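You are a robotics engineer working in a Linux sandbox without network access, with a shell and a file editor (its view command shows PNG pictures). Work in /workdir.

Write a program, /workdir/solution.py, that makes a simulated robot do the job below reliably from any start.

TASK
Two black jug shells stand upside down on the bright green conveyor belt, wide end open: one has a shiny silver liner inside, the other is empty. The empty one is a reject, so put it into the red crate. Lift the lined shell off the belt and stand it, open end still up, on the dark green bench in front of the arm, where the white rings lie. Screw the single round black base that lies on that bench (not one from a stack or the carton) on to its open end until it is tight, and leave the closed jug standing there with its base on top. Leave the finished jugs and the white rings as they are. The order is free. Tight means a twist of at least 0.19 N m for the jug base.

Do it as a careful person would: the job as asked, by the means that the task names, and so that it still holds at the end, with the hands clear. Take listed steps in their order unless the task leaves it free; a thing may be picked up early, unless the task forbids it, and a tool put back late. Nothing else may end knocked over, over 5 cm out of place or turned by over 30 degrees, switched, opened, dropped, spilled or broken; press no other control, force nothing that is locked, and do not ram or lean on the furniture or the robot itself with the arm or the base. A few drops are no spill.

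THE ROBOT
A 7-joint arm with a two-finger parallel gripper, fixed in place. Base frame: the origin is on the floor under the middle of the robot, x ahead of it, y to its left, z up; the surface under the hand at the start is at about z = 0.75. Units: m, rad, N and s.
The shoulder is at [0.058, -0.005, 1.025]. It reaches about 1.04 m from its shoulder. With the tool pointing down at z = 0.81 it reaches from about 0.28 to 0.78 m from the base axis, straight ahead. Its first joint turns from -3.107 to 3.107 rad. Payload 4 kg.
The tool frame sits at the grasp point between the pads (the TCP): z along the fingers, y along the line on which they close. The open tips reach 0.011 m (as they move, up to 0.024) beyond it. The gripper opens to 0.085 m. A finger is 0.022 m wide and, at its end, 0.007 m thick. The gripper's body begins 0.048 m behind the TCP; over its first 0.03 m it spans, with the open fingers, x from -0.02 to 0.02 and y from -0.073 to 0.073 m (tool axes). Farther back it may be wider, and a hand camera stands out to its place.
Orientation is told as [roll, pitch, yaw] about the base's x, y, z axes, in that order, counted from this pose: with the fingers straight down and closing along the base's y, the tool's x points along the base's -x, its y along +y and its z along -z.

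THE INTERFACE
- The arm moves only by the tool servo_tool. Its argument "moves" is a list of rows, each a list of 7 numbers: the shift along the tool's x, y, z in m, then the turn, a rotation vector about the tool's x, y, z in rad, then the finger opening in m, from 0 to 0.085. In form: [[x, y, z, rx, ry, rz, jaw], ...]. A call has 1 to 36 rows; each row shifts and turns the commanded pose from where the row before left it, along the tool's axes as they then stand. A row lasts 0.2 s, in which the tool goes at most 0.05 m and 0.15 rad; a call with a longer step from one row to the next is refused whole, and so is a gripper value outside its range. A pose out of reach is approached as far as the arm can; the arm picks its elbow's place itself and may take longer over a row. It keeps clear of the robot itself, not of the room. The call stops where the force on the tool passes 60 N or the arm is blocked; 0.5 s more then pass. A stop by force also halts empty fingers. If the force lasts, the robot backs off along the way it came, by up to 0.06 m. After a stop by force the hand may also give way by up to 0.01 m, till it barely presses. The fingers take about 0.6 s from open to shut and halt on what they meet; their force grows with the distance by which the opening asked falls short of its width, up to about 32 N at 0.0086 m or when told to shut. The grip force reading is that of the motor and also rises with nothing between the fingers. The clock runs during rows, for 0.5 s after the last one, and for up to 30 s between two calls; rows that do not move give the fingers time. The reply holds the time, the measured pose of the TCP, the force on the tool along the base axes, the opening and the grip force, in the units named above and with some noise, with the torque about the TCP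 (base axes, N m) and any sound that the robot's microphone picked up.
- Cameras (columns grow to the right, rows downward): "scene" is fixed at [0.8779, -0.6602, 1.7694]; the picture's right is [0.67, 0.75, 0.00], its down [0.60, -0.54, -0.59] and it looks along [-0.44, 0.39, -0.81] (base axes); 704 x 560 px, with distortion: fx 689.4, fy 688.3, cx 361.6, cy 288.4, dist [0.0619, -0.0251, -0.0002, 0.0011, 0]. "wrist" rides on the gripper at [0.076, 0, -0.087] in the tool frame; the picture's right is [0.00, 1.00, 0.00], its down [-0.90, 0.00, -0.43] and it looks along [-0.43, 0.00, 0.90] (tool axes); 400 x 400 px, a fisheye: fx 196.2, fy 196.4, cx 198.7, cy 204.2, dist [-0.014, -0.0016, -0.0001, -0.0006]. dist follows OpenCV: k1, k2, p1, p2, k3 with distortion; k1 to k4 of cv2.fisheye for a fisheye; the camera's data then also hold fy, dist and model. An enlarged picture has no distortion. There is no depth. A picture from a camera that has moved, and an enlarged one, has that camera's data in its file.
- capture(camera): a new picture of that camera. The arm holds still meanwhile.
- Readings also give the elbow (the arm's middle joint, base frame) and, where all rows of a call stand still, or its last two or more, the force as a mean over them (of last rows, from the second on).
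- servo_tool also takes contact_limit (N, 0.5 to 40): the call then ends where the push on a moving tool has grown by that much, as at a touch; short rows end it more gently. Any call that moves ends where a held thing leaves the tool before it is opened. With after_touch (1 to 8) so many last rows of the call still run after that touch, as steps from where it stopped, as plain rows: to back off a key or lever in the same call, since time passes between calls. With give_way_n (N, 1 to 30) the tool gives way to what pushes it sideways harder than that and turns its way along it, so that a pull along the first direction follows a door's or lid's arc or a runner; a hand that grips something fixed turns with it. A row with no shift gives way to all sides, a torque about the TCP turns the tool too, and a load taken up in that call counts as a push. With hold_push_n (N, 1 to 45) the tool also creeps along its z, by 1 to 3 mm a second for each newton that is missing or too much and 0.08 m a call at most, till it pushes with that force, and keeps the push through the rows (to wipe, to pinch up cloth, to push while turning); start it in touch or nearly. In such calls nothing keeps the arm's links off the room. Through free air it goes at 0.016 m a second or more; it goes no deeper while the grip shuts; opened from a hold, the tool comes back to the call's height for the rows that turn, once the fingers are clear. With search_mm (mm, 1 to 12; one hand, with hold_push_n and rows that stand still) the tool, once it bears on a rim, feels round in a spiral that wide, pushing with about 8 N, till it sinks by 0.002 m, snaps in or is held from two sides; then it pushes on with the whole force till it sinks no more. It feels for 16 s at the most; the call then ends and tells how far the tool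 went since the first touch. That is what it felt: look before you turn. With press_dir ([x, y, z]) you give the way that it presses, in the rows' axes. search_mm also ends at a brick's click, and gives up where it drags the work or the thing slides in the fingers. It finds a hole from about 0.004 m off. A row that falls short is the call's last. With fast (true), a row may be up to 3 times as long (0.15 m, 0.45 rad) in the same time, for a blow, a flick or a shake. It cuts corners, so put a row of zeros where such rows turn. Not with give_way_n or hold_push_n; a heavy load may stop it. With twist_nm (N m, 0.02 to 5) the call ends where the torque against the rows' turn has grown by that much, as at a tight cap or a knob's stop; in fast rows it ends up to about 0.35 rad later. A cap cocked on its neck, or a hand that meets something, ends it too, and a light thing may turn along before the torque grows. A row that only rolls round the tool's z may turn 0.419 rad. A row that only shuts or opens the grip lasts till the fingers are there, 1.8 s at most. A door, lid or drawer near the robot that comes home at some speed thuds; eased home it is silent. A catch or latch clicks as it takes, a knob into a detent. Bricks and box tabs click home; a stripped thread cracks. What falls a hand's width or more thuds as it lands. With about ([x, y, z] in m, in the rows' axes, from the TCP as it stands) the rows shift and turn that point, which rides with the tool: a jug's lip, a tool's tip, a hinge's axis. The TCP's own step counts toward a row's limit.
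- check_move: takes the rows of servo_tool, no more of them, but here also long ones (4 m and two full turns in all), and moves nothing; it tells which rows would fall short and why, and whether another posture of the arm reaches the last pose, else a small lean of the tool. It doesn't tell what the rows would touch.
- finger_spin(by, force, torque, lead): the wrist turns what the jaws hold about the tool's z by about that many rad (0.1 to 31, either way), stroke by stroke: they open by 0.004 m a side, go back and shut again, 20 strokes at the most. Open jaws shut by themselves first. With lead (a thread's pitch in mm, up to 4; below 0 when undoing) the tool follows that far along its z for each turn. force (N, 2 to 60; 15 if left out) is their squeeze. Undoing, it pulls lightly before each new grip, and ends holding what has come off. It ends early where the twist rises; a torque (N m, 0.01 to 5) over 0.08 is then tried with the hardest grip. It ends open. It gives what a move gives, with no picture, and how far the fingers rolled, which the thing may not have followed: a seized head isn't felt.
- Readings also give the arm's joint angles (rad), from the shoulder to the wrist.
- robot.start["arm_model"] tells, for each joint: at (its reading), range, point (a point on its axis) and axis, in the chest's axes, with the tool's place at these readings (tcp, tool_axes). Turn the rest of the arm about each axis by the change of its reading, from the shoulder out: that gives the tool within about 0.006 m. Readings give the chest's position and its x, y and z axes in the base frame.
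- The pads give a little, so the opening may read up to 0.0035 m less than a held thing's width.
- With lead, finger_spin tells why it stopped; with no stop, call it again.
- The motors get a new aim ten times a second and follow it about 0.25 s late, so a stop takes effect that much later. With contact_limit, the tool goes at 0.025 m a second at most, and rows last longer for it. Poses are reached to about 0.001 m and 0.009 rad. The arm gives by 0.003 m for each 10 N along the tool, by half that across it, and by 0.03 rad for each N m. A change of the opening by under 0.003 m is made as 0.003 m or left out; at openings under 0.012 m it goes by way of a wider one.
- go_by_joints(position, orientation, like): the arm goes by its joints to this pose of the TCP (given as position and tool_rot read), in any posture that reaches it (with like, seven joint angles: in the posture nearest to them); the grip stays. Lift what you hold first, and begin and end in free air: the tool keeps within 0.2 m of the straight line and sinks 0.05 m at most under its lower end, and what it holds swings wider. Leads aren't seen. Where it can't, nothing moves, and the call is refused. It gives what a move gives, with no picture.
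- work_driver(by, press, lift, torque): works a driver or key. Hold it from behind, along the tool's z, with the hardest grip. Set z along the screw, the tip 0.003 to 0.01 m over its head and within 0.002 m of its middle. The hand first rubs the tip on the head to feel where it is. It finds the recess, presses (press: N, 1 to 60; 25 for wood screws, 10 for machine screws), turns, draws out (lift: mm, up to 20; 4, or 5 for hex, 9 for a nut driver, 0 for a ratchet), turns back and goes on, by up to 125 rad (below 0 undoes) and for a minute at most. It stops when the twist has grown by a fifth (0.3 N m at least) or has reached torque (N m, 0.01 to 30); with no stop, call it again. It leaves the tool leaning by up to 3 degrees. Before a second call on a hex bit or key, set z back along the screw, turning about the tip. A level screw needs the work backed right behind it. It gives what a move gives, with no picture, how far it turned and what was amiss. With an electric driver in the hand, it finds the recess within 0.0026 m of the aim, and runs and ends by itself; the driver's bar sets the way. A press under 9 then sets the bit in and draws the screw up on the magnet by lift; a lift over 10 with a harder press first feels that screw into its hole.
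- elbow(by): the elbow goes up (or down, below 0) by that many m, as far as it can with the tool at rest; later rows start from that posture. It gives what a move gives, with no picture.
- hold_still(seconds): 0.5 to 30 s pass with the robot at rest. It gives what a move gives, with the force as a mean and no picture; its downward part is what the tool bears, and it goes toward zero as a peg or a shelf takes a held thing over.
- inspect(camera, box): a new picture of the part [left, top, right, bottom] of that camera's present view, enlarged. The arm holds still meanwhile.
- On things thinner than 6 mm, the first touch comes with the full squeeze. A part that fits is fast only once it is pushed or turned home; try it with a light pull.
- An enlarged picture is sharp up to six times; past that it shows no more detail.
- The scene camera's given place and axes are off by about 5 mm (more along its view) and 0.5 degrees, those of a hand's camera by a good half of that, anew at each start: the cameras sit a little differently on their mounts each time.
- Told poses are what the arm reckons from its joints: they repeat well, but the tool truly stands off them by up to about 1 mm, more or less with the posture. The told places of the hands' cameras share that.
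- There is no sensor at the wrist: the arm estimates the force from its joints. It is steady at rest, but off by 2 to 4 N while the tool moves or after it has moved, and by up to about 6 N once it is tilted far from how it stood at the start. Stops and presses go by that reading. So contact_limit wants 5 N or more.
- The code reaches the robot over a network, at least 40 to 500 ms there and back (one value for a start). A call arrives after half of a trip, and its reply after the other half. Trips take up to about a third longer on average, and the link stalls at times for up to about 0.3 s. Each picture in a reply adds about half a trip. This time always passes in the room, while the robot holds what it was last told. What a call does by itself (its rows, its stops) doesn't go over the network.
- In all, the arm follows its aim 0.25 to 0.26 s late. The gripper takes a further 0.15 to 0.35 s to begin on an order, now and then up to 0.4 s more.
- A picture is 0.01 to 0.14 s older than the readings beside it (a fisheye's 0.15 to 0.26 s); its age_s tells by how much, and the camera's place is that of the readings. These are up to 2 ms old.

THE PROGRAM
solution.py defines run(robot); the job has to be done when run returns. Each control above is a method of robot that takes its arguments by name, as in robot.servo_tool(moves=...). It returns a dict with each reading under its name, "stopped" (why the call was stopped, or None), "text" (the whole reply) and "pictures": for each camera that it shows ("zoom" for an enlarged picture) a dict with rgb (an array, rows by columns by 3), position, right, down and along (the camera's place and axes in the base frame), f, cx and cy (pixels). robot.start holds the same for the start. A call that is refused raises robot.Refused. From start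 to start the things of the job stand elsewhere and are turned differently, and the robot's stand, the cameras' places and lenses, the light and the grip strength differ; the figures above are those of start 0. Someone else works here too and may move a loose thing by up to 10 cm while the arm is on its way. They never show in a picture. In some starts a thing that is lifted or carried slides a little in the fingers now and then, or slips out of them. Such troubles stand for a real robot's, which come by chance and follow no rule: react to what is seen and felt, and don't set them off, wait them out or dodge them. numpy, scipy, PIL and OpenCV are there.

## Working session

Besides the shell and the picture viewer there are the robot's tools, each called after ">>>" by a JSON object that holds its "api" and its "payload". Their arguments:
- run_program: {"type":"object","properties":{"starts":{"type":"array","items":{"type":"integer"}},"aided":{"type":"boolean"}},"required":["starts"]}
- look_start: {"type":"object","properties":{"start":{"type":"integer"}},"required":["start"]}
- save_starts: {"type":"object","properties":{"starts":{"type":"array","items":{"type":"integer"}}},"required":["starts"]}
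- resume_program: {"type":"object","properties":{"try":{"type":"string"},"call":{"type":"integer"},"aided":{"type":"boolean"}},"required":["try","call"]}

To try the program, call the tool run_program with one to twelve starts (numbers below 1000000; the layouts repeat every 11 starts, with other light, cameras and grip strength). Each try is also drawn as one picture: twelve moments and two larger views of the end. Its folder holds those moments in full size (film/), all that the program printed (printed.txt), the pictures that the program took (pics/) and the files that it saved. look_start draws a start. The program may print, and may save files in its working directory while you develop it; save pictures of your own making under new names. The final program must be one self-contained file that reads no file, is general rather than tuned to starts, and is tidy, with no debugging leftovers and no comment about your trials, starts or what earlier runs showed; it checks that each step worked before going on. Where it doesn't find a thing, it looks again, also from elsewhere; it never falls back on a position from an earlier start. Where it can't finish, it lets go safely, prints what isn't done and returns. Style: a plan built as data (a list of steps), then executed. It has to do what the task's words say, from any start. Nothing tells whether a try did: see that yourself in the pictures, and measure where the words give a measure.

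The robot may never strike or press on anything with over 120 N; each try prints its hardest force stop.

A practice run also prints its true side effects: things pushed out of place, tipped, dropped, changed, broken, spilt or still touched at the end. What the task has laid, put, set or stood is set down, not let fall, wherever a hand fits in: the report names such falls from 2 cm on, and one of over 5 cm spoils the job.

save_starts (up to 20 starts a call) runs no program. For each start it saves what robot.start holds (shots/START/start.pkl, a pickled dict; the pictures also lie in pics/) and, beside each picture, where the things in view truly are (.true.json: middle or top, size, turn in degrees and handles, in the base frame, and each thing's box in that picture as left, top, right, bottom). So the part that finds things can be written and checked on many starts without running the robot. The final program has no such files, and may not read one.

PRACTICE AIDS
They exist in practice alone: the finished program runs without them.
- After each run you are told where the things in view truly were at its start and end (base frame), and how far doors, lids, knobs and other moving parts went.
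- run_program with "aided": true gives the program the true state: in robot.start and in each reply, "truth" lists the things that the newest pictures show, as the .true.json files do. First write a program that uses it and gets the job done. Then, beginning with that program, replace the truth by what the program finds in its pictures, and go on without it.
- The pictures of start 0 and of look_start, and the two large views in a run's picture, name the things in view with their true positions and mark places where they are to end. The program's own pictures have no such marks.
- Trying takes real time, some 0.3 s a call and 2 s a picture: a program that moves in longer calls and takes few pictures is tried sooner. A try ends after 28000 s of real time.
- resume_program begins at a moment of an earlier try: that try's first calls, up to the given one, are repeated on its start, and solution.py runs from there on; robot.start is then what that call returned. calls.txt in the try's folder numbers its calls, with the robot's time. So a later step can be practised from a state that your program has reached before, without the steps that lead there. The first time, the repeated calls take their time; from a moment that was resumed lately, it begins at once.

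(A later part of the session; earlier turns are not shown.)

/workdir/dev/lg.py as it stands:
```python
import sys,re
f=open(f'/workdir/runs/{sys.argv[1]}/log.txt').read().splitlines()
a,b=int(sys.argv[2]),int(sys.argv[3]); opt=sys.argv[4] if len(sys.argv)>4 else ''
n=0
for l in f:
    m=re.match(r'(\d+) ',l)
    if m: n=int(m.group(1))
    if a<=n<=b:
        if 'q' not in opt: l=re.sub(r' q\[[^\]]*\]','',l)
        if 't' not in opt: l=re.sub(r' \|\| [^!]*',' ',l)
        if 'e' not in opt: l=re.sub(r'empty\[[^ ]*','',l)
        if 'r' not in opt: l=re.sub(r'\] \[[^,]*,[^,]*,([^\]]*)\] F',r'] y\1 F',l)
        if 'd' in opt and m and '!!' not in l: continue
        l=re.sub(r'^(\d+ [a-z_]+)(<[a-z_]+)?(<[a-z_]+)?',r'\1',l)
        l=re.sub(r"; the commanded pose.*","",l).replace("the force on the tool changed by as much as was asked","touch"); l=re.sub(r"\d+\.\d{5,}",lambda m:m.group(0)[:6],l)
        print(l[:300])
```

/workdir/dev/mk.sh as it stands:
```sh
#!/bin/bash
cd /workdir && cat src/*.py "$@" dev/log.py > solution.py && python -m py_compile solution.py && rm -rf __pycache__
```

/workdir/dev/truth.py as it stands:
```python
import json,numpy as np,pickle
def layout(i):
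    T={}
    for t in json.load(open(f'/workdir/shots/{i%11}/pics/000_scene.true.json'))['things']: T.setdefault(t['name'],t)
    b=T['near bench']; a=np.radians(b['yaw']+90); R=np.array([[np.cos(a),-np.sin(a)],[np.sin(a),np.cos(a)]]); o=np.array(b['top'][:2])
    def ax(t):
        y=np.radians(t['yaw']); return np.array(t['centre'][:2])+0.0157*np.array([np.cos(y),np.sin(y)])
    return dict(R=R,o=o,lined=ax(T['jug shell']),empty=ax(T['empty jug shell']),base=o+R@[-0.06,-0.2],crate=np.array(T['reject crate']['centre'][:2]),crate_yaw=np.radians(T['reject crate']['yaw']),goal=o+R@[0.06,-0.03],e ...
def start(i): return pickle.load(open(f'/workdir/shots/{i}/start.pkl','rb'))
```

```bash
cd /workdir && cat src/25_fit.py src/30_arm.py
```

```text
# ---------------------------------------------------------------- fitting things that may lie aslant

def sideways(axis):
    """Two unit vectors across an axis: a level one, and one that points up."""
    level = np.cross(axis + [1e-6, 0.0, 0.0], UP)
    level /= norm(level)[..., None]
    return level, np.cross(level, axis)


def spokes(first, second, angles):
    """Unit vectors at angles from first towards second, and their tangents."""
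    cos, sin, first, second = np.cos(angles)[..., None], np.sin(angles)[..., None], first[:, None], second[:, None]
    return cos * first + sin * second, cos * second - sin * first


class Edges:
    """The blurred edges of a view, read along curves near a point of the room."""

    def __init__(self, view, near, blur):
        self.view = view
        scale = view.camera["f"] / norm(near - view.eye)
        sharp = max(0.0005 * scale, 0.8)
        field = edge_field(view.rgb, True, sharp, 0.015 / sharp)
        field = np.dstack([field.real, field.imag]).astype(np.float32)
        self.field = cv2.GaussianBlur(field, (0, 0), blur * scale) * np.hypot(1, 0.6 * blur * scale / sharp)

    def along(self, points, tangents):
        u, v, taken = self.view.pixels(points)
        next_u, next_v, _ = self.view.pixels(points + 0.001 * tangents)
        field = cv2.remap(self.field, u.astype(np.float32), v.astype(np.float32), cv2.INTER_LINEAR)
        match = -(field * unit(2 * np.arctan2(next_u - u, next_v - v))).sum(-1)
        return match * (taken & ~self.view.behind_hand(points))


def best_values(score, guess, spans):
    """The values within spans of a guess that score best, and their score."""
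    fit = optimize.differential_evolution(lambda values: -score(values.T), np.c_[guess - spans, guess + spans],
                                          strategy="randtobest1bin", recombination=0.9, popsize=30, maxiter=70,
                                          tol=0.001, seed=0, polish=False, vectorized=True, updating="deferred")
    return fit.x, -fit.fun


def base_axes(values):
    """The axes of a base from its two tilts and its turn: x across the hexagon's flats, z out of its top."""
    return turned(at(values[..., 3:5], 0.0)) @ turned(values[..., 5:] * UP)


def base_curves(values):
    """Points and tangents of the flange, the recess and the hexagon, for rows of place, tilts and turn."""
    centre, (x, y, z) = values[:, None, :3], np.moveaxis(base_axes(values), -1, 0)
    out, around = spokes(x, y, np.linspace(0, 2 * np.pi, 48, endpoint=False))
    flat, side = spokes(x, y, np.repeat(np.arange(6), 5) * np.pi / 3)
    hexagon = HEXAGON_WIDTH * (flat / 2 + np.tile(np.linspace(-0.22, 0.22, 5), 6)[:, None] * side)
    return [(centre + BASE_RADIUS * out - 0.001 * z[:, None], around), (centre + RECESS_RADIUS * out, around),
            (centre + hexagon + 0.001 * z[:, None], side)]


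def fit_base(views, guess, span):
    """The middle of a base within span of a guess, its axes, and how clearly its hexagon shows."""
    values = np.array([*guess, 0.0, 0.0, 0.0])
    stages = [(0.003, 2, [span, span, 0.025, 0.55, 0.55, 0.01]),
              (0.0008, 2, [0.006, 0.006, 0.008, 0.15, 0.15, 0.01]),
              (0.0005, 3, [0.002, 0.002, 0.003, 0.04, 0.04, 0.6])]
    for blur, count, spans in stages:
        edges = [Edges(view, guess, blur) for view in views]

        def supports(rows):
            return np.mean([[e.along(*curve).mean(-1) for e in edges] for curve in base_curves(rows)[:count]], 1)

        values, _ = best_values(lambda rows: supports(rows).mean(0), values, np.array(spans))
    return values[:3], base_axes(values), float(supports(values[None]).min())


# ---------------------------------------------------------------- the arm

class Arm:
    """Moves in base coordinates on top of servo_tool, and keeps the last readings."""

    def __init__(self, robot):
        self.robot = robot
        self.reading = robot.start
        self.jaw = WIDE_JAW
        self.trail = []
        self.hub = np.array(robot.start["arm_model"]["point"][0][:2])

    @property
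    def place(self):
        return np.array(self.reading["position"])

    @property
    def axes(self):
        return Rotation.from_euler("xyz", self.reading["tool_rot"]).as_matrix() @ pointing_down(np.pi)

    @property
    def opening(self):
        return self.reading["opening"]

    @property
    def is_shut(self):
        return self.opening < 0.0015

    @property
    def roll(self):
        last_joint = self.reading["joint angles"][6]
        return last_joint + wrap(self.attitude(self.place, self.axes)[0] - last_joint)

    def heading(self, place):
        return bearing(np.asarray(place)[..., :2] - self.hub)

    def reach(self, place):
        return norm(np.asarray(place)[..., :2] - self.hub)

    def out(self, heading, reach, z):
        return at(self.hub + reach * unit(heading), z)

    def attitude(self, place, axes):
        """The tool's roll from the middle of the wrist's range and its two tilts, as the arm sees them at a place."""
        local = turned(-self.heading(place) * UP) @ axes
        tilt = np.cross(-UP, local[:, 2])
        tilt *= np.arctan2(norm(tilt), -local[2, 2]) / (norm(tilt) + 1e-12)
        return np.array([bearing(turned(-tilt) @ local[:, 0]), *tilt[:2]])

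    def axes_for(self, place, roll, tilt_x=0.0, tilt_y=0.0):
        return turned(self.heading(place) * UP) @ turned([tilt_x, tilt_y, 0.0]) @ pointing_down(roll)

    def stretch(self, place, axes):
        """How far the wrist is from the shoulder at a pose."""
        return norm(place - HAND_LENGTH * axes[:, 2] - at(self.hub, SHOULDER_Z))

    def ceiling(self, place, axes):
        """How high the tool gets over a place, with these axes."""
        wrist = at(place, 0.0) - HAND_LENGTH * axes[:, 2]
        return SHOULDER_Z + np.sqrt(max(FULL_STRETCH ** 2 - self.reach(wrist) ** 2, 0)) - wrist[2]

    def arc(self, place, attitude, end_place, end_attitude, step=0.04):
        """Poses on the way round the arm's own axis, within the wrist's range."""
        a = np.array([self.heading(place), self.reach(place), place[2], *attitude])
        b = np.array([self.heading(end_place), self.reach(end_place), end_place[2], *end_attitude])
        way = b - a
        count = max(norm([way[0] * max(a[1], b[1]), *way[1:3]]) / step, norm([way[0] + way[3], *way[4:]]) / 0.135)
        poses = []
        for values in np.linspace(a, b, int(count) + 2):
            poses.append((self.out(*values[:3]), self.axes_for(self.out(*values[:3]), *values[3:])))
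        return poses

    def servo(self, rows, **options):
        """Run rows of shifts and turns; gives why they were stopped, if they were."""
        for first in range(0, len(rows), 36):
            moves = [[*map(float, row), float(self.jaw)] for row in rows[first:first + 36]]
            self.reading = self.robot.servo_tool(moves=moves, **options)
            if self.reading["stopped"]:
                break
        return self.reading["stopped"]

    def follow(self, poses, step, **options):
        """Go through the poses (place, axes) in straight lines; gives why it stopped, if it did."""
        rows, place, axes = [], self.place, self.axes
        for next_place, next_axes in poses:
            shift, spin = next_place - place, Rotation.from_matrix(axes.T @ next_axes).as_rotvec()
            count = int(max(norm(shift) / step, norm(spin) / 0.145)) + 1
            rows += [[*(shift @ axes @ turned(spin * i / count) / count), *(spin / count)] for i in range(count)]
            place, axes = next_place, next_axes
        return self.servo(rows, **options)

    def travel(self, poses, step=0.04):
        """Follow poses through free air, and keep those that were passed."""
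        stopped = self.follow(poses, step)
        self.trail += poses[:np.argmin([norm(p - self.place) for p, _ in poses])] if stopped else poses
        if stopped:
            raise (Trouble if "left the tool" in stopped else Blocked)(stopped.split(";")[0])

    def move(self, place, axes=None, step=0.04, within=0.003):
        """Go straight to a pose, and correct until it is reached."""
        axes = self.axes if axes is None else axes
        for _ in range(4):
            self.travel([(place, axes)], step)
            if norm(self.place - place) < within:
                return
        if norm(self.place - place) > 0.005:
            raise Trouble("the arm does not reach the place")

    def rise(self, z, step=0.04):
        z = min(z, self.ceiling(self.place, self.axes))
        if self.place[2] < z - 0.003:
            self.move(at(self.place, z), step=step)

    def swing(self, place, axes, height=CLEAR_Z, step=0.04):
        """Go to a pose, no lower than a height unless the way is short; wide turns are made close to the arm's axis."""
        start, end = self.place, place
        if norm(end[:2] - start[:2]) > 0.03:
            start, end = at(start, max(start[2], height)), at(end, max(end[2], height))
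        stops = [(start, [self.roll, *self.attitude(start, self.axes)[1:]]), (end, self.attitude(end, axes))]
        if abs(self.heading(end) - self.heading(start)) > 0.15 and max(self.reach(start), self.reach(end)) > 0.5:
            stops[1:1] = [(self.out(self.heading(p), min(self.reach(p), FREE_REACH), max(p[2], TURNING_Z)), attitude)
                          for p, attitude in stops]
        lowest = min(self.place[2], place[2])
        poses = [(at(p, min(p[2], max(self.ceiling(p, a), lowest))), a)
                 for first, second in zip(stops, stops[1:]) for p, a in self.arc(*first, *second, step)]
        self.travel(poses + [(place, axes)], step)
        if norm(self.place - place) > 0.008:
            raise Trouble("the arm does not reach the place")

    def feel(self, place, axes=None, step=0.002, limit=7.0):
        """Go slowly to a pose; gives whether something was touched on the way."""
        return bool(self.follow([(place, self.axes if axes is None else axes)], step, contact_limit=limit))

    def spin(self, angle, step, **options):
        """Turn about the tool's own axis, clockwise from above for a positive angle."""
        count = int(abs(angle) / step) + 1
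        return self.servo([[0, 0, 0, 0, 0, angle / count]] * count, **options)

    def set_jaw(self, opening):
        self.jaw = opening
        self.servo([np.zeros(6)] * 2)

    def ease_off(self):
        """Draw the open fingers back along their own length."""
        for _ in range(2):
            if not self.servo([[0, 0, -0.005, 0, 0, 0]] * 6):
                break
```

```bash
cd /workdir && sed -n 1,400p src/40_job.py
```

```text
# ---------------------------------------------------------------- looking

ROOM_PLAN = ((-0.25, -0.85), (1.0, 0.75))
SURVEY_Z = 1.19
PINCH_JAW = 0.024
HEXAGON_JAW = 0.03
WIDE_JAW = 0.085
WRIST_RANGE = 2.6
SEATED_FLANGE = 0.0044
HEXAGON_GRIP = 0.023
CARRY_LIFT = 0.025
SURE_TWIST = 0.25
LINED, EMPTY, BASE = "lined shell", "empty shell", "base"

Hold = namedtuple("Hold", "name offset attitude")


class Job:
    """The robot, and what it has found out so far."""

    def __init__(self, robot):
        self.robot = robot
        self.arm = Arm(robot)
        self.camera_shift = np.zeros(3)
        self.places = {}
        self.first_places = {}
        self.crate = None
        self.bench = None
        self.hold = None
        self.loose_height = None

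    def look(self):
        """A picture from the wrist, once the arm has settled."""
        self.arm.reading = self.robot.hold_still(seconds=0.5)
        axes = self.arm.axes
        picture = self.robot.capture(camera="wrist")["pictures"]["wrist"]
        return View(picture, (axes, self.arm.opening), axes @ self.camera_shift)

    def look_at_scene(self):
        return View(self.robot.capture(camera="scene")["pictures"]["scene"])

    def look_round(self, headings, reach=0.36):
        """Pictures from high up, in these directions from the arm's own axis."""
        arm, views = self.arm, []
        if abs(headings[0] - arm.heading(arm.place)) > abs(headings[-1] - arm.heading(arm.place)):
            headings = headings[::-1]
        for heading in headings:
            place = arm.out(heading, reach, SURVEY_Z)
            arm.swing(place, arm.axes_for(place, -np.pi / 2))
            views.append(self.look())
        return views

    def look_towards(self, place, aside=0.2):
        return self.look_round([self.arm.heading(place) + aside])[0]


def sight_base(view, guess):
    """The middle of the level base's flange near a guess, or None."""
    for place, _ in find_bases([view], grid_round(guess, 0.2, 0.002), guess[2], 0.3):
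        centre, share = fit_circle(view, place, guess[2], BASE_RADIUS, rising_edge)
        DBG("base", place, _, centre, share)
        if share > 0.3:
            return centre
    return None


def sight_rim(view, guess):
    """The middle of the rim of a standing shell near a guess, or None."""
    for place, _ in find_rims([view], grid_round(guess, 0.16, 0.002), guess[2], 0.3):
        centre, share = fit_circle(view, place, guess[2], RIM_RADIUS, light_line)
        DBG("rim", place, _, centre, share)
        if share > 0.25 and norm(place - guess[:2]) < 0.085:
            return centre
    return None


def shell_name(views, rim):
    shine = liner_shine(views, rim)
    DBG("shine", rim, shine)
    return None if shine is None else LINED if shine > 0.3 else EMPTY


def is_on_bench(job, place):
    if job.bench is None:
        return norm(place - job.first_places[BASE][:2]) < 0.15
    places, room = job.bench
    return ndimage.binary_fill_holes(room > 0)[norm(places - place) < 0.03].any()


def search(job, name):
    """Look from high up for a thing that is not where it was."""
    last = job.places[name]
    places, views = grid_round(last, 0.33, 0.003), []
    for aside in (0.25, 0.65, -0.15):
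        views.append(job.look_towards(last, aside))
        if name == BASE:
            found = [place for place, _ in find_bases(views, places, last[2], 0.45) if is_on_bench(job, place)]
        else:
            found = [place for place, _ in find_rims(views, places, last[2], 0.45)
                     if shell_name(views, at(place, last[2])) == name]
        DBG("search", name, found)
        if found:
            return at(found[0], last[2])
    raise Unseen(f"the {name} is not to be seen")


def home_in(job, name, go_near, sight):
    """Go near a thing and look, until it is where it was expected; gives its middle and the picture."""
    for _ in range(4):
        guess = job.places[name]
        go_near(guess)
        view = job.look()
        centre = sight(view, guess)
        job.places[name] = search(job, name) if centre is None else at(centre, guess[2])
        if centre is not None and norm(job.places[name] - guess) < 0.015:
            return centre, view
    raise Unseen(f"the {name} cannot be pinned down")


# ---------------------------------------------------------------- holding things

def take_hold(job, name, centre, upright, widths):
    """Shut the fingers on a thing whose top is at centre, and which stands upright when the tool has those axes."""
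    arm = job.arm
    arm.set_jaw(0.0)
    if not widths[0] < arm.opening < widths[1]:
        raise Trouble(f"the fingers have not got hold of the {name}")
    job.hold = Hold(name, (centre - arm.place) @ arm.axes, arm.attitude(centre, upright))
    arm.trail = [(arm.place, arm.axes)]


def held_centre(job):
    return job.arm.place + job.arm.axes @ job.hold.offset


def hold_pose(job, centre):
    """The tool's pose that puts the middle of the held thing's top at centre."""
    axes = job.arm.axes_for(centre, *job.hold.attitude)
    return centre - axes @ job.hold.offset, axes


def check_hold(job):
    if job.arm.is_shut:
        raise Trouble(f"the {job.hold.name} has slipped out of the fingers")


def let_go(job):
    """Take what the hand still holds back the way it came, or note where it was lost; then lift the hand."""
    arm, hold = job.arm, job.hold
    DBG(job.look() and job.look_at_scene() and "pictures")
    if hold and not arm.is_shut:
        first, way_back = arm.trail[0], arm.trail[:0:-1]
        if not (way_back and arm.follow(way_back, 0.02)):
            arm.feel(*first)
    if hold:
        job.places[hold.name], job.hold = at(held_centre(job), job.first_places[hold.name][2]), None
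    arm.set_jaw(min(WIDE_JAW, max(PINCH_JAW, arm.opening + 0.004)))
    arm.ease_off()
    arm.rise(CLEAR_Z, 0.02)


# ---------------------------------------------------------------- handling the shells

PINCHES = np.radians([[25, 0], [60, 12], [65, 24], [70, 36], [75, 48]])


def pinch_pose(arm, rim):
    """Where to pinch a standing shell's wall: near the arm if that is in reach, else from the side, leaning."""
    for around, lean in PINCHES:
        axes = arm.axes_for(rim, around - np.pi / 2) @ turned([0.0, lean, 0.0])
        wall = rim + RIM_RADIUS * axes[:, 1]
        if arm.stretch(wall + 0.05 * UP, axes) < FULL_STRETCH:
            return wall, axes
    raise Trouble("the shell is out of reach")


def lift_shell(job, name):
    """Pinch a standing shell by its wall and lift it just clear."""
    arm = job.arm
    arm.jaw = PINCH_JAW

    def go_near(rim):
        wall, axes = pinch_pose(arm, rim)
        arm.swing(wall + 0.05 * UP, axes)

    rim, _ = home_in(job, name, go_near, sight_rim)
    rim[2] = np.clip(rim[2] - 0.001, BENCH_Z + SHELL_HEIGHT, BELT_Z + SHELL_HEIGHT + 0.01)
    axes = arm.axes
    wall = rim + RIM_RADIUS * axes[:, 1]
    depth = 0.002 if name == LINED else max(0.03 - 0.043 * axes[2, 0], 0.002)
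    arm.move(wall + 0.035 * UP)
    arm.feel(wall - depth * UP, step=0.005, limit=9.0)
    if arm.place[2] > wall[2] + 0.008:
        raise Trouble("the fingers met the shell's rim")
    take_hold(job, name, rim, axes, (0.0015, 0.014))
    arm.rise(arm.place[2] + CARRY_LIFT, 0.005)
    guess = held_centre(job)
    centre, share = fit_circle(job.look(), guess, guess[2], RIM_RADIUS, light_line)
    DBG("in hand", centre - guess, share, arm.opening)
    if share > 0.3 and centre[2] < guess[2] - 0.01:
        raise Trouble(f"the {name} has slid down in the fingers")


def set_shell_down(job, top):
    """Lower the held shell until it stands with its top there, and let go of it."""
    arm = job.arm
    place, axes = hold_pose(job, top)
    if arm.place[2] < place[2] + 0.04 or not arm.feel(place + 0.02 * UP, axes, step=0.005):
        arm.feel(place - 0.003 * UP, axes)
    DBG("set down", arm.place - place)
    check_hold(job)
    if arm.place[2] > place[2] + 0.05:
        raise Trouble("the shell met something on its way down")
    job.places[job.hold.name], job.hold = top, None
    arm.set_jaw(PINCH_JAW)
    arm.rise(CLEAR_Z, 0.02)


def go_beside_rim(job, rim, facing):
    """Bring the camera over a rim, with the fingers well to one side of it."""
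    job.arm.swing(rim + at(-0.14 * unit(facing), 0.06), pointing_down(facing), rim[2] + 0.06, step=0.048)


def free_spot(job, other, near, within):
    """The freest place on the bench near a point, with room for the hand left beside another thing."""
    places, room = job.bench
    room = 0.9 * np.minimum(room, norm(places - other[:2]) - 0.115) + 0.1 * room
    room *= (norm(places - near[:2]) < within) & (np.abs(job.arm.reach(places) - 0.45) < 0.1)
    DBG("room", room.max(), places[np.unravel_index(room.argmax(), room.shape)])
    if room.max() < 0.06:
        raise Trouble("there is no room on the bench")
    return places[np.unravel_index(room.argmax(), room.shape)]


def shell_is_in_crate(job):
    centre, turn = job.crate
    floor = centre + grid(0.04 - CRATE_HALF, CRATE_HALF - 0.04, 0.004) @ turned(-turn * UP)[:2, :2]
    rgb, seen = job.look_towards(centre).colours(at(floor, BENCH_Z))
    DBG("crate floor", np.mean(is_black(rgb) & seen), seen.mean())
    return np.mean(is_black(rgb) & seen) > 0.1


# ---------------------------------------------------------------- handling the base

def measure_base(job, guess, roll, span):
    """The middle and the axes of the base, from two looks; None if it is not within span of the guess."""
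    arm, views = job.arm, []
    arm.jaw = WIDE_JAW
    for turn in np.clip(roll, -2, 2) + np.array([0.6, -0.6]) * (1 if arm.roll > roll else -1):
        arm.swing(guess + 0.065 * UP, arm.axes_for(guess, turn))
        views.append(job.look())
    centre, axes, clearness = fit_base(views, guess, span)
    DBG("measured", centre, np.degrees(np.arccos(axes[2, 2])), clearness)
    if clearness < 0.4:
        return None
    job.places[BASE] = centre
    return centre, turned(bearing(axes[:, 0]) * UP) if norm(axes[:2, 2]) < 0.04 else axes


def flange_height(job, pose):
    """How high the base sits over the lined shell's rim; infinite unless it sits level on it."""
    if pose is None or pose[1][2, 2] < np.cos(0.06) or norm(pose[0] - job.places[LINED]) > 0.015:
        return np.inf
    job.places[LINED] = at(pose[0], BENCH_Z + SHELL_HEIGHT)
    return pose[0][2] - job.places[LINED][2]


def look_on_shell(job):
    return measure_base(job, job.places[LINED] + 0.008 * UP, job.arm.roll, 0.06)


def find_base_on_bench(job):
    """Find the base again, and set the shell up anew if it has fallen or stands too close to the base."""
    rim = sight_rim(job.look(), job.places[LINED])
    job.places[BASE] = at(job.places[BASE], BENCH_Z + FLANGE_HEIGHT)
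    job.places[BASE] = search(job, BASE)
    if rim is None or norm(rim[:2] - job.places[BASE][:2]) < 0.125:
        stand_shell_on_bench(job, 0)


def turn_base_over(job):
    """Take an upturned base by the pad in its middle with a leaning hand, roll the wrist, and lay it down."""
    arm = job.arm
    centre = sight_base(job.look(), job.places[BASE])
    if centre is None or centre[2] > BENCH_Z + FLANGE_HEIGHT - 0.004:
        raise Unseen("the base is not where it was")
    centre[2] = BENCH_Z + FLANGE_HEIGHT
    spot = free_spot(job, job.places[LINED], centre, 0.1)
    roll = 1.8 * np.sign(arm.heading(centre) - arm.heading(job.places[LINED]))
    back, rolled = unit(arm.heading(centre) + roll), arm.axes_for(centre, roll + np.pi)
    axes = arm.axes_for(centre, roll) @ turned([0.0, -0.87, 0.0])
    grip = centre - axes @ [FINGER_WIDTH / 2, 0.0, tip_length(PAD_WIDTH)]
    arm.jaw = PAD_WIDTH + 0.01
    arm.swing(grip + 0.04 * UP, axes, 0.0)
    arm.feel(grip - 0.001 * UP, axes)
    DBG("pad", arm.place - grip)
    take_hold(job, BASE, centre, axes, (PAD_WIDTH - 0.006, PAD_WIDTH + 0.004))
    flat = rolled @ turned([0.0, 1.42, 0.0])
    for height, axes in ((BASE_RADIUS + 0.012, axes), (BASE_RADIUS + 0.012, flat), (0.046, flat)):
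        arm.swing(at(spot - 0.035 * back, BENCH_Z + height) - axes @ job.hold.offset, axes, 0.0, step=0.015)
    check_hold(job)
    job.hold, job.places[BASE] = None, at(spot, centre[2])
    arm.set_jaw(PAD_WIDTH + 0.01)
    steep = rolled @ turned([0.0, 0.4, 0.0])
    arm.travel([(at(spot + way * back, BENCH_Z + 0.03), steep) for way in (0.025, 0.115)], 0.01)
    arm.rise(CLEAR_Z)
    take_posture(job, 0)


def pick_base(job):
    """Take the base by the hexagon in its recess and lift it just clear."""
    arm, guess = job.arm, job.places[BASE]
    to_shell = (job.places[LINED] - guess)[:2]
    roll = wrap(bearing(to_shell) + np.pi * (norm(to_shell) < 0.19) - arm.heading(guess))
    pose = measure_base(job, guess, roll, 0.03)
    if pose is None:
        turn_base_over(job)
        raise Trouble("the base had to be turned over first")
    centre, base = pose
    axes = max((base @ pointing_down((k + 0.5) * np.pi / 3) for k in range(6)),
               key=lambda option: option[:, 0] @ arm.axes_for(centre, np.clip(roll, -2, 2))[:, 0])
    normal = base[:, 2]
    arm.jaw = HEXAGON_JAW
    for aside in (0.0, 0.0012, -0.0012, 0.0024, -0.0024):
        grip = centre + aside * axes[:, 1] + HEXAGON_GRIP * normal
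        arm.move(grip + 0.009 * normal, axes, within=0.0008)
        arm.feel(grip - 0.001 * normal, axes, step=0.001)
        DBG("recess", aside, arm.place - grip)
        if (arm.place - grip) @ normal < 0.002:
            break
        arm.move(grip + 0.009 * normal, axes)
    else:
        raise Trouble("the fingers do not get into the base's recess")
    level = pointing_down(bearing(axes[:, 0]))
    take_hold(job, BASE, centre, level, (HEXAGON_WIDTH - 0.003, HEXAGON_WIDTH + 0.003))
    arm.move(arm.place + at(-0.02 * normal, CARRY_LIFT + BASE_RADIUS * norm(normal[:2])), axes, step=0.005)


def base_in_hand(job, view):
    """The middle of the held base's flange, in the tool's frame."""
    arm, guess = job.arm, held_centre(job)
    centre, share = fit_circle(view, guess, guess[2], BASE_RADIUS, rising_edge)
    DBG("held", arm.axes.T @ (centre - arm.place), share)
    if share < 0.25 or arm.opening < 0.02:
        raise Trouble("the base does not sit in the fingers")
    return arm.axes.T @ (centre - arm.place) * [1, 0, 1]


def put_base_on_shell(job):
    """Carry the held base low to the shell, up beside it, and lower it into the open end."""
    arm, rim = job.arm, job.places[LINED]
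    heading = arm.heading(rim)
    facing = heading + np.clip(wrap(bearing(rim - job.first_places[BASE]) - heading), -2, 2)
    axes = pointing_down(facing)
    if arm.place[2] < rim[2]:
        arm.move(at(rim[:2] + 0.19 * unit(bearing(arm.place - rim)), arm.place[2]))
        arm.swing(arm.place, axes)
    _, view = home_in(job, LINED, lambda rim: go_beside_rim(job, rim, facing), sight_rim)
    seat = job.places[LINED] + SEATED_FLANGE * UP - axes @ base_in_hand(job, view)
    for aside in [np.zeros(2), *(0.002 * unit(np.radians([0, 180, 90, 270]))), *(0.004 * unit(np.arange(6.0)))]:
        arm.move(seat + at(aside, 0.016), axes)
        arm.feel(seat + at(aside, -0.006), axes)
        DBG("seated", arm.place - seat)
        check_hold(job)
        if arm.place[2] < seat[2] + 0.0025:
            break
    else:
        raise Trouble("the base does not go into the shell")
    job.hold = None
    arm.set_jaw(HEXAGON_JAW + 0.001)
    arm.ease_off()


def hover_over_base(job, roll):
    """Bring the spread fingertips just over the seated base."""
    arm = job.arm
    arm.jaw = WIDE_JAW
    flange, _ = home_in(job, BASE, lambda base: arm.swing(base + 0.045 * UP, arm.axes_for(base, roll)), sight_base)
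    job.places[LINED] = at(flange, BENCH_Z + SHELL_HEIGHT)
    arm.move(flange + 0.024 * UP, within=0.001)
    return flange


def twist_after(arm, angle, **options):
    arm.spin(angle, 0.1, **options)
    return arm.reading["wrist_torque"][2]


def twist_base(job, push):
    """Turn the base on under a push until the whole jug turns along; gives the twist that it then bears."""
    arm, twists = job.arm, []
    flange = hover_over_base(job, WRIST_RANGE)
    idle = np.mean([twist_after(arm, 0.05) for _ in range(8)])
    arm.feel(flange + 0.01 * UP)
    arm.servo([np.zeros(6)] * 5, hold_push_n=push)
    for _ in range(30):
        twists.append(twist_after(arm, 0.1 if sum(twists[-2:]) > 0.3 else 0.29, hold_push_n=push, twist_nm=0.7) - idle)
        if arm.roll < -WRIST_RANGE or len(twists) >= 13 and np.mean(twists[-10:]) > SURE_TWIST:
```

```bash
cd /workdir && sed -n '401,$p' src/40_job.py
```

```text
            break
    arm.ease_off()
    DBG("twists", push, idle, np.round(twists, 2), np.mean(twists[-10:]))
    return np.mean(twists[-10:])


# ---------------------------------------------------------------- the steps

def take_posture(job, attempt):
    """Elbow up and the wrist in the middle of its range, close to the arm's own axis."""
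    arm = job.arm
    heading = float(arm.heading(arm.place))
    place = arm.out(heading, 0.32 + 0.03 * attempt, SURVEY_Z)
    arm.travel([(place, arm.axes)])
    arm.reading = job.robot.go_by_joints(position=place.tolist(), orientation=[0.0, 0.0, wrap(heading + np.pi / 2)],
                                         like=[heading, 0.05, 0.0, 1.35, 0.0, 1.75, -np.pi / 2])
    if arm.reading["stopped"]:
        raise Blocked(arm.reading["stopped"])


def survey(job, attempt):
    views = job.look_round(np.arange(-1.4, 0.8, 0.7) + 0.23 * attempt, 0.36 + 0.02 * attempt) + [job.look_at_scene()]
    places = grid(*ROOM_PLAN, 0.003)
    for place, _ in find_rims(views, places, BELT_Z + SHELL_HEIGHT, 0.45)[:2]:
        rim = at(place, BELT_Z + SHELL_HEIGHT)
        DBG("survey rim", rim, _)
        job.places[shell_name(views, rim)] = rim
    for place, _ in find_bases(views, places, BENCH_Z + FLANGE_HEIGHT, 0.5)[:1]:
        DBG("survey base", place, _)
        job.places[BASE] = at(place, BENCH_Z + FLANGE_HEIGHT)
    job.crate = find_crate(views, grid(*ROOM_PLAN, 0.005)) or job.crate
    job.first_places = dict(job.places)
    if not {LINED, EMPTY, BASE} <= set(job.places) or job.crate is None:
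        raise Unseen("not everything is to be seen")


def calibrate_camera(job, attempt):
    """Find how the wrist camera truly sits, from three looks at the base with the hand turned."""
    arm = job.arm
    arm.jaw, job.camera_shift = WIDE_JAW, np.zeros(3)
    terms, centres = [], []
    for roll in np.array([0.0, 1.25, 2.5]) - 0.1 * attempt:
        centre, _ = home_in(job, BASE, lambda base: arm.swing(base + 0.045 * UP, arm.axes_for(base, roll)), sight_base)
        centres.append(centre - (BENCH_Z + FLANGE_HEIGHT) * UP)
        terms.append(np.hstack([np.eye(3)[:, :2], -arm.axes]))
    terms, centres = np.vstack(terms), np.hstack(centres)
    fit = np.linalg.lstsq(terms, centres, rcond=None)[0]
    DBG("calibration", fit, terms @ fit - centres)
    if np.abs(terms @ fit - centres).max() > 0.001 or norm(fit[2:]) > 0.02:
        raise Trouble("the looks at the base do not agree")
    job.places[BASE] = job.first_places[BASE] = at(fit, BENCH_Z + FLANGE_HEIGHT)
    job.camera_shift = fit[2:]


def map_bench(job, attempt):
    base = job.places[BASE]
    view = job.look_towards((base + job.places[LINED]) / 2, 0.2 * attempt)
    places = grid_round(base, 0.45, 0.003)
    job.bench = places, bench_room(view, places, base)
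    free_spot(job, base, base, 0.3)


def stand_shell_on_bench(job, attempt):
    """Carry the lined shell low to the bench, with its handle turned out of the base's way."""
    arm, base = job.arm, job.places[BASE]
    rim = at(free_spot(job, base, base, 0.3), BENCH_Z + SHELL_HEIGHT)
    views = [job.look_towards(job.places[LINED]), job.look_at_scene()]
    lift_shell(job, LINED)
    from_base = handle_direction(views, job.places[LINED]) - bearing(base - rim)
    options = [arm.attitude(rim, turned(wrap(side - from_base) * UP) @ arm.axes) for side in (-np.pi / 2, np.pi / 2)]
    if norm(job.hold.attitude[1:]) < 0.1:
        attitude = min(options, key=lambda option: abs(option[0] - arm.roll) + 9 * (abs(option[0]) > WRIST_RANGE))
        job.hold = job.hold._replace(attitude=attitude)
    arm.move(*hold_pose(job, at(rim, BELT_Z + SHELL_HEIGHT + CARRY_LIFT)), step=0.02)
    set_shell_down(job, rim)
    home_in(job, LINED, lambda rim: arm.move(at(rim - CAMERA_OUT * arm.axes[:, 0], CLEAR_Z)), sight_rim)


def seat_base(job, attempt):
    pose = look_on_shell(job) if attempt else None
    if flange_height(job, pose) > SEATED_FLANGE + 0.002:
        if attempt and pose is None:
            find_base_on_bench(job)
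        pick_base(job)
        put_base_on_shell(job)
        pose = look_on_shell(job)
    job.loose_height = flange_height(job, pose)
    DBG("loose", job.loose_height)
    if job.loose_height > SEATED_FLANGE + 0.002:
        raise Trouble("the base does not sit level in the shell")


def run_base_down(job, attempt):
    """Spin the base down its thread under a light push; after two misses, turn it back first."""
    arm = job.arm
    for way in (-1, 1) if attempt == 2 else (1,):
        arm.feel(hover_over_base(job, way * WRIST_RANGE) + 0.01 * UP)
        arm.spin(2 * way * WRIST_RANGE, 0.2, hold_push_n=12)
        arm.ease_off()
    check_jug(job, attempt)


def tighten_base(job, attempt):
    if twist_base(job, min(33 + 6 * attempt, 45)) < SURE_TWIST:
        raise Trouble("the base does not bear enough twist")
    check_jug(job, attempt)


def check_jug(job, attempt):
    height = flange_height(job, look_on_shell(job))
    DBG("sink", job.loose_height - height)
    if height > job.loose_height - 0.0015:
        raise Trouble("the base is not seen drawn down on the standing shell")


def crate_shell(job, attempt):
    """Carry the empty shell low along the belt to open space, then up and round into the crate."""
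    arm = job.arm
    if attempt and shell_is_in_crate(job):
        return
    lift_shell(job, EMPTY)
    start, top = job.first_places[LINED], BENCH_Z + CRATE_HEIGHT + SHELL_HEIGHT + 0.06
    heading, reach = arm.heading(start) + 0.05, arm.reach(start) - 0.06
    arm.move(*hold_pose(job, arm.out(heading, reach, start[2] + CARRY_LIFT)), step=0.02)
    way = [arm.out(heading, reach - 0.02, top), arm.out(heading + 0.2, FREE_REACH, top),
           arm.out(arm.heading(job.crate[0]), FREE_REACH, top), at(job.crate[0], top)]
    arm.travel([hold_pose(job, place) for place in way], 0.048)
    job.crate = find_crate([job.look()], grid_round(job.crate[0], 0.4, 0.005)) or job.crate
    arm.move(*hold_pose(job, at(job.crate[0], top)))
    set_shell_down(job, at(job.crate[0], BELT_Z + SHELL_HEIGHT))
    if not shell_is_in_crate(job):
        raise Trouble("the shell is not to be seen in the crate")


def stand_clear(job, attempt):
    job.look_towards(job.places[LINED], 0.5)


# ---------------------------------------------------------------- the plan

Step = namedtuple("Step", "aim action tries needs")

PLAN = [
    Step("take the working posture", take_posture, 3, []),
    Step("find the shells, the base and the crate", survey, 3, [take_posture]),
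    Step("calibrate the wrist camera on the base", calibrate_camera, 4, [survey]),
    Step("find room on the bench", map_bench, 3, [calibrate_camera]),
    Step("stand the lined shell on the bench", stand_shell_on_bench, 6, [map_bench]),
    Step("set the base on the lined shell", seat_base, 10, [stand_shell_on_bench]),
    Step("run the base down its thread", run_base_down, 4, [seat_base]),
    Step("screw the base tight", tighten_base, 3, [run_base_down]),
    Step("put the empty shell into the crate", crate_shell, 3, [stand_shell_on_bench]),
    Step("see that the closed jug still stands", check_jug, 2, [tighten_base]),
    Step("take the hand clear", stand_clear, 2, [survey]),
]


def execute(job, step):
    knocks = 0
    for attempt in range(step.tries):
        try:
            step.action(job, attempt)
            return True
        except (Trouble, job.robot.Refused) as trouble:
            print(f"Trying to {step.aim}: {trouble}"[:110])
            knocks += isinstance(trouble, Blocked)
        try:
            let_go(job)
        except (Trouble, job.robot.Refused) as trouble:
            print(f"Trying to let go: {trouble}"[:110])
        if knocks > 1:
            break
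    return False


def run(robot):
    job, done = Job(robot), []
    for step in PLAN:
        if all(need in done for need in step.needs) and execute(job, step):
            done.append(step.action)
        else:
            print(f"Not done: {step.aim}")
```

```bash
cd /workdir && dev/mk.sh && cat dev/lt.sh dev/sm.py dev/off.py && ls runs | tail -8
```

```text
#!/bin/bash
python /workdir/dev/lg.py "$@" | grep -v "capture\|hold_still\|inspect\|^# \|## pictures" | sed 's/ y[-0-9.]* F/ F/; s/Tz [-0-9.]* //; s/<<lambda>//; s/ !! stops so far[^!]*/ /'
import sys,glob,re
for d in sorted(glob.glob(f'/workdir/runs/{sys.argv[1]}_start*'),key=lambda s:int(s.split('start')[1])):
    L=open(d+'/log.txt').read().splitlines(); out=[]; n=0
    for l in L:
        m=re.match(r'(\d+) ',l)
        if m: n=m.group(1)
        if re.match(r'## ('+sys.argv[2]+')',l) or l.startswith('# '):
            l=re.sub(r"-?\d+\.\d{5,}",lambda m:m.group(0)[:6],l); l=re.sub(r'Trying to (\w+ \w+ \w+)[^:]*:',r'\1:',l)
            out.append(f"@{n}"+l.lstrip('#').replace(', ',',')[:110])
    print(d.split('/')[-1],' '.join(out))
import sys,glob,time
sys.path.insert(0,'/workdir/dev')
from util import load,gam
from truth import layout,start
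for f in sorted(glob.glob('/workdir/src/*.py')): exec(compile(open(f).read(),f,'exec'))
def DBG(*a): pass
CAM=np.array([[0,1,0],[-0.9025,0,-0.4306],[-0.4306,0,0.9025]]).T
def V(f,opening=0.085):
    c=load(f); wrist=c['position'][2]<1.42
    v=View(c)
    if wrist: v.hand=(v.axes@CAM.T,opening)
    return v
def pics(run,kind='*'): return [f for f in sorted(glob.glob(f'/workdir/runs/{run}/pics/*_{kind}.png')) if '/000_' not in f]
def show(ims,n,out='/workdir/dev/t.png'):
    ims=[np.clip(i if i.ndim==3 else np.dstack([i]*3),0,255).astype(np.uint8) for i in ims]
    H=max(i.shape[0] for i in ims);W=max(i.shape[1] for i in ims)
    ims=[np.pad(i,((0,H-i.shape[0]),(0,W-i.shape[1]),(0,0))) for i in ims]
    while len(ims)%n: ims.append(ims[0]*0)
    cv2.imwrite(out,np.vstack([np.hstack(ims[k:k+n]) for k in range(0,len(ims),n)])[:,:,::-1])
np.set_printoptions(precision=4,suppress=True,linewidth=200)
import re,os
def shots(d):
    """[(call, who, file, opening)] for each picture of a run"""
    if not d.startswith('/'): d='/workdir/runs/'+d
    L=open(d+'/log.txt').read().splitlines(); F=[f for f in sorted(glob.glob(d+'/pics/*.png')) if '/000_' not in f]
    out=[];o=0.085
    for l in L:
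        m=re.search(r' o ([-0-9.]+) ',l)
        if m and re.match(r'\d+ ',l): o=float(m.group(1))
        if re.match(r'\d+ \S+ (capture|inspect)',l): out.append([int(l.split()[0]),l.split()[1],None,o])
    F=F[len(F)-len(out):]
    for a,f in zip(out,F): a[2]=f
    return out
021_start109
021_start110
021_start111
021_start112
022_start107
023_start107
024_start107
025_start107
```

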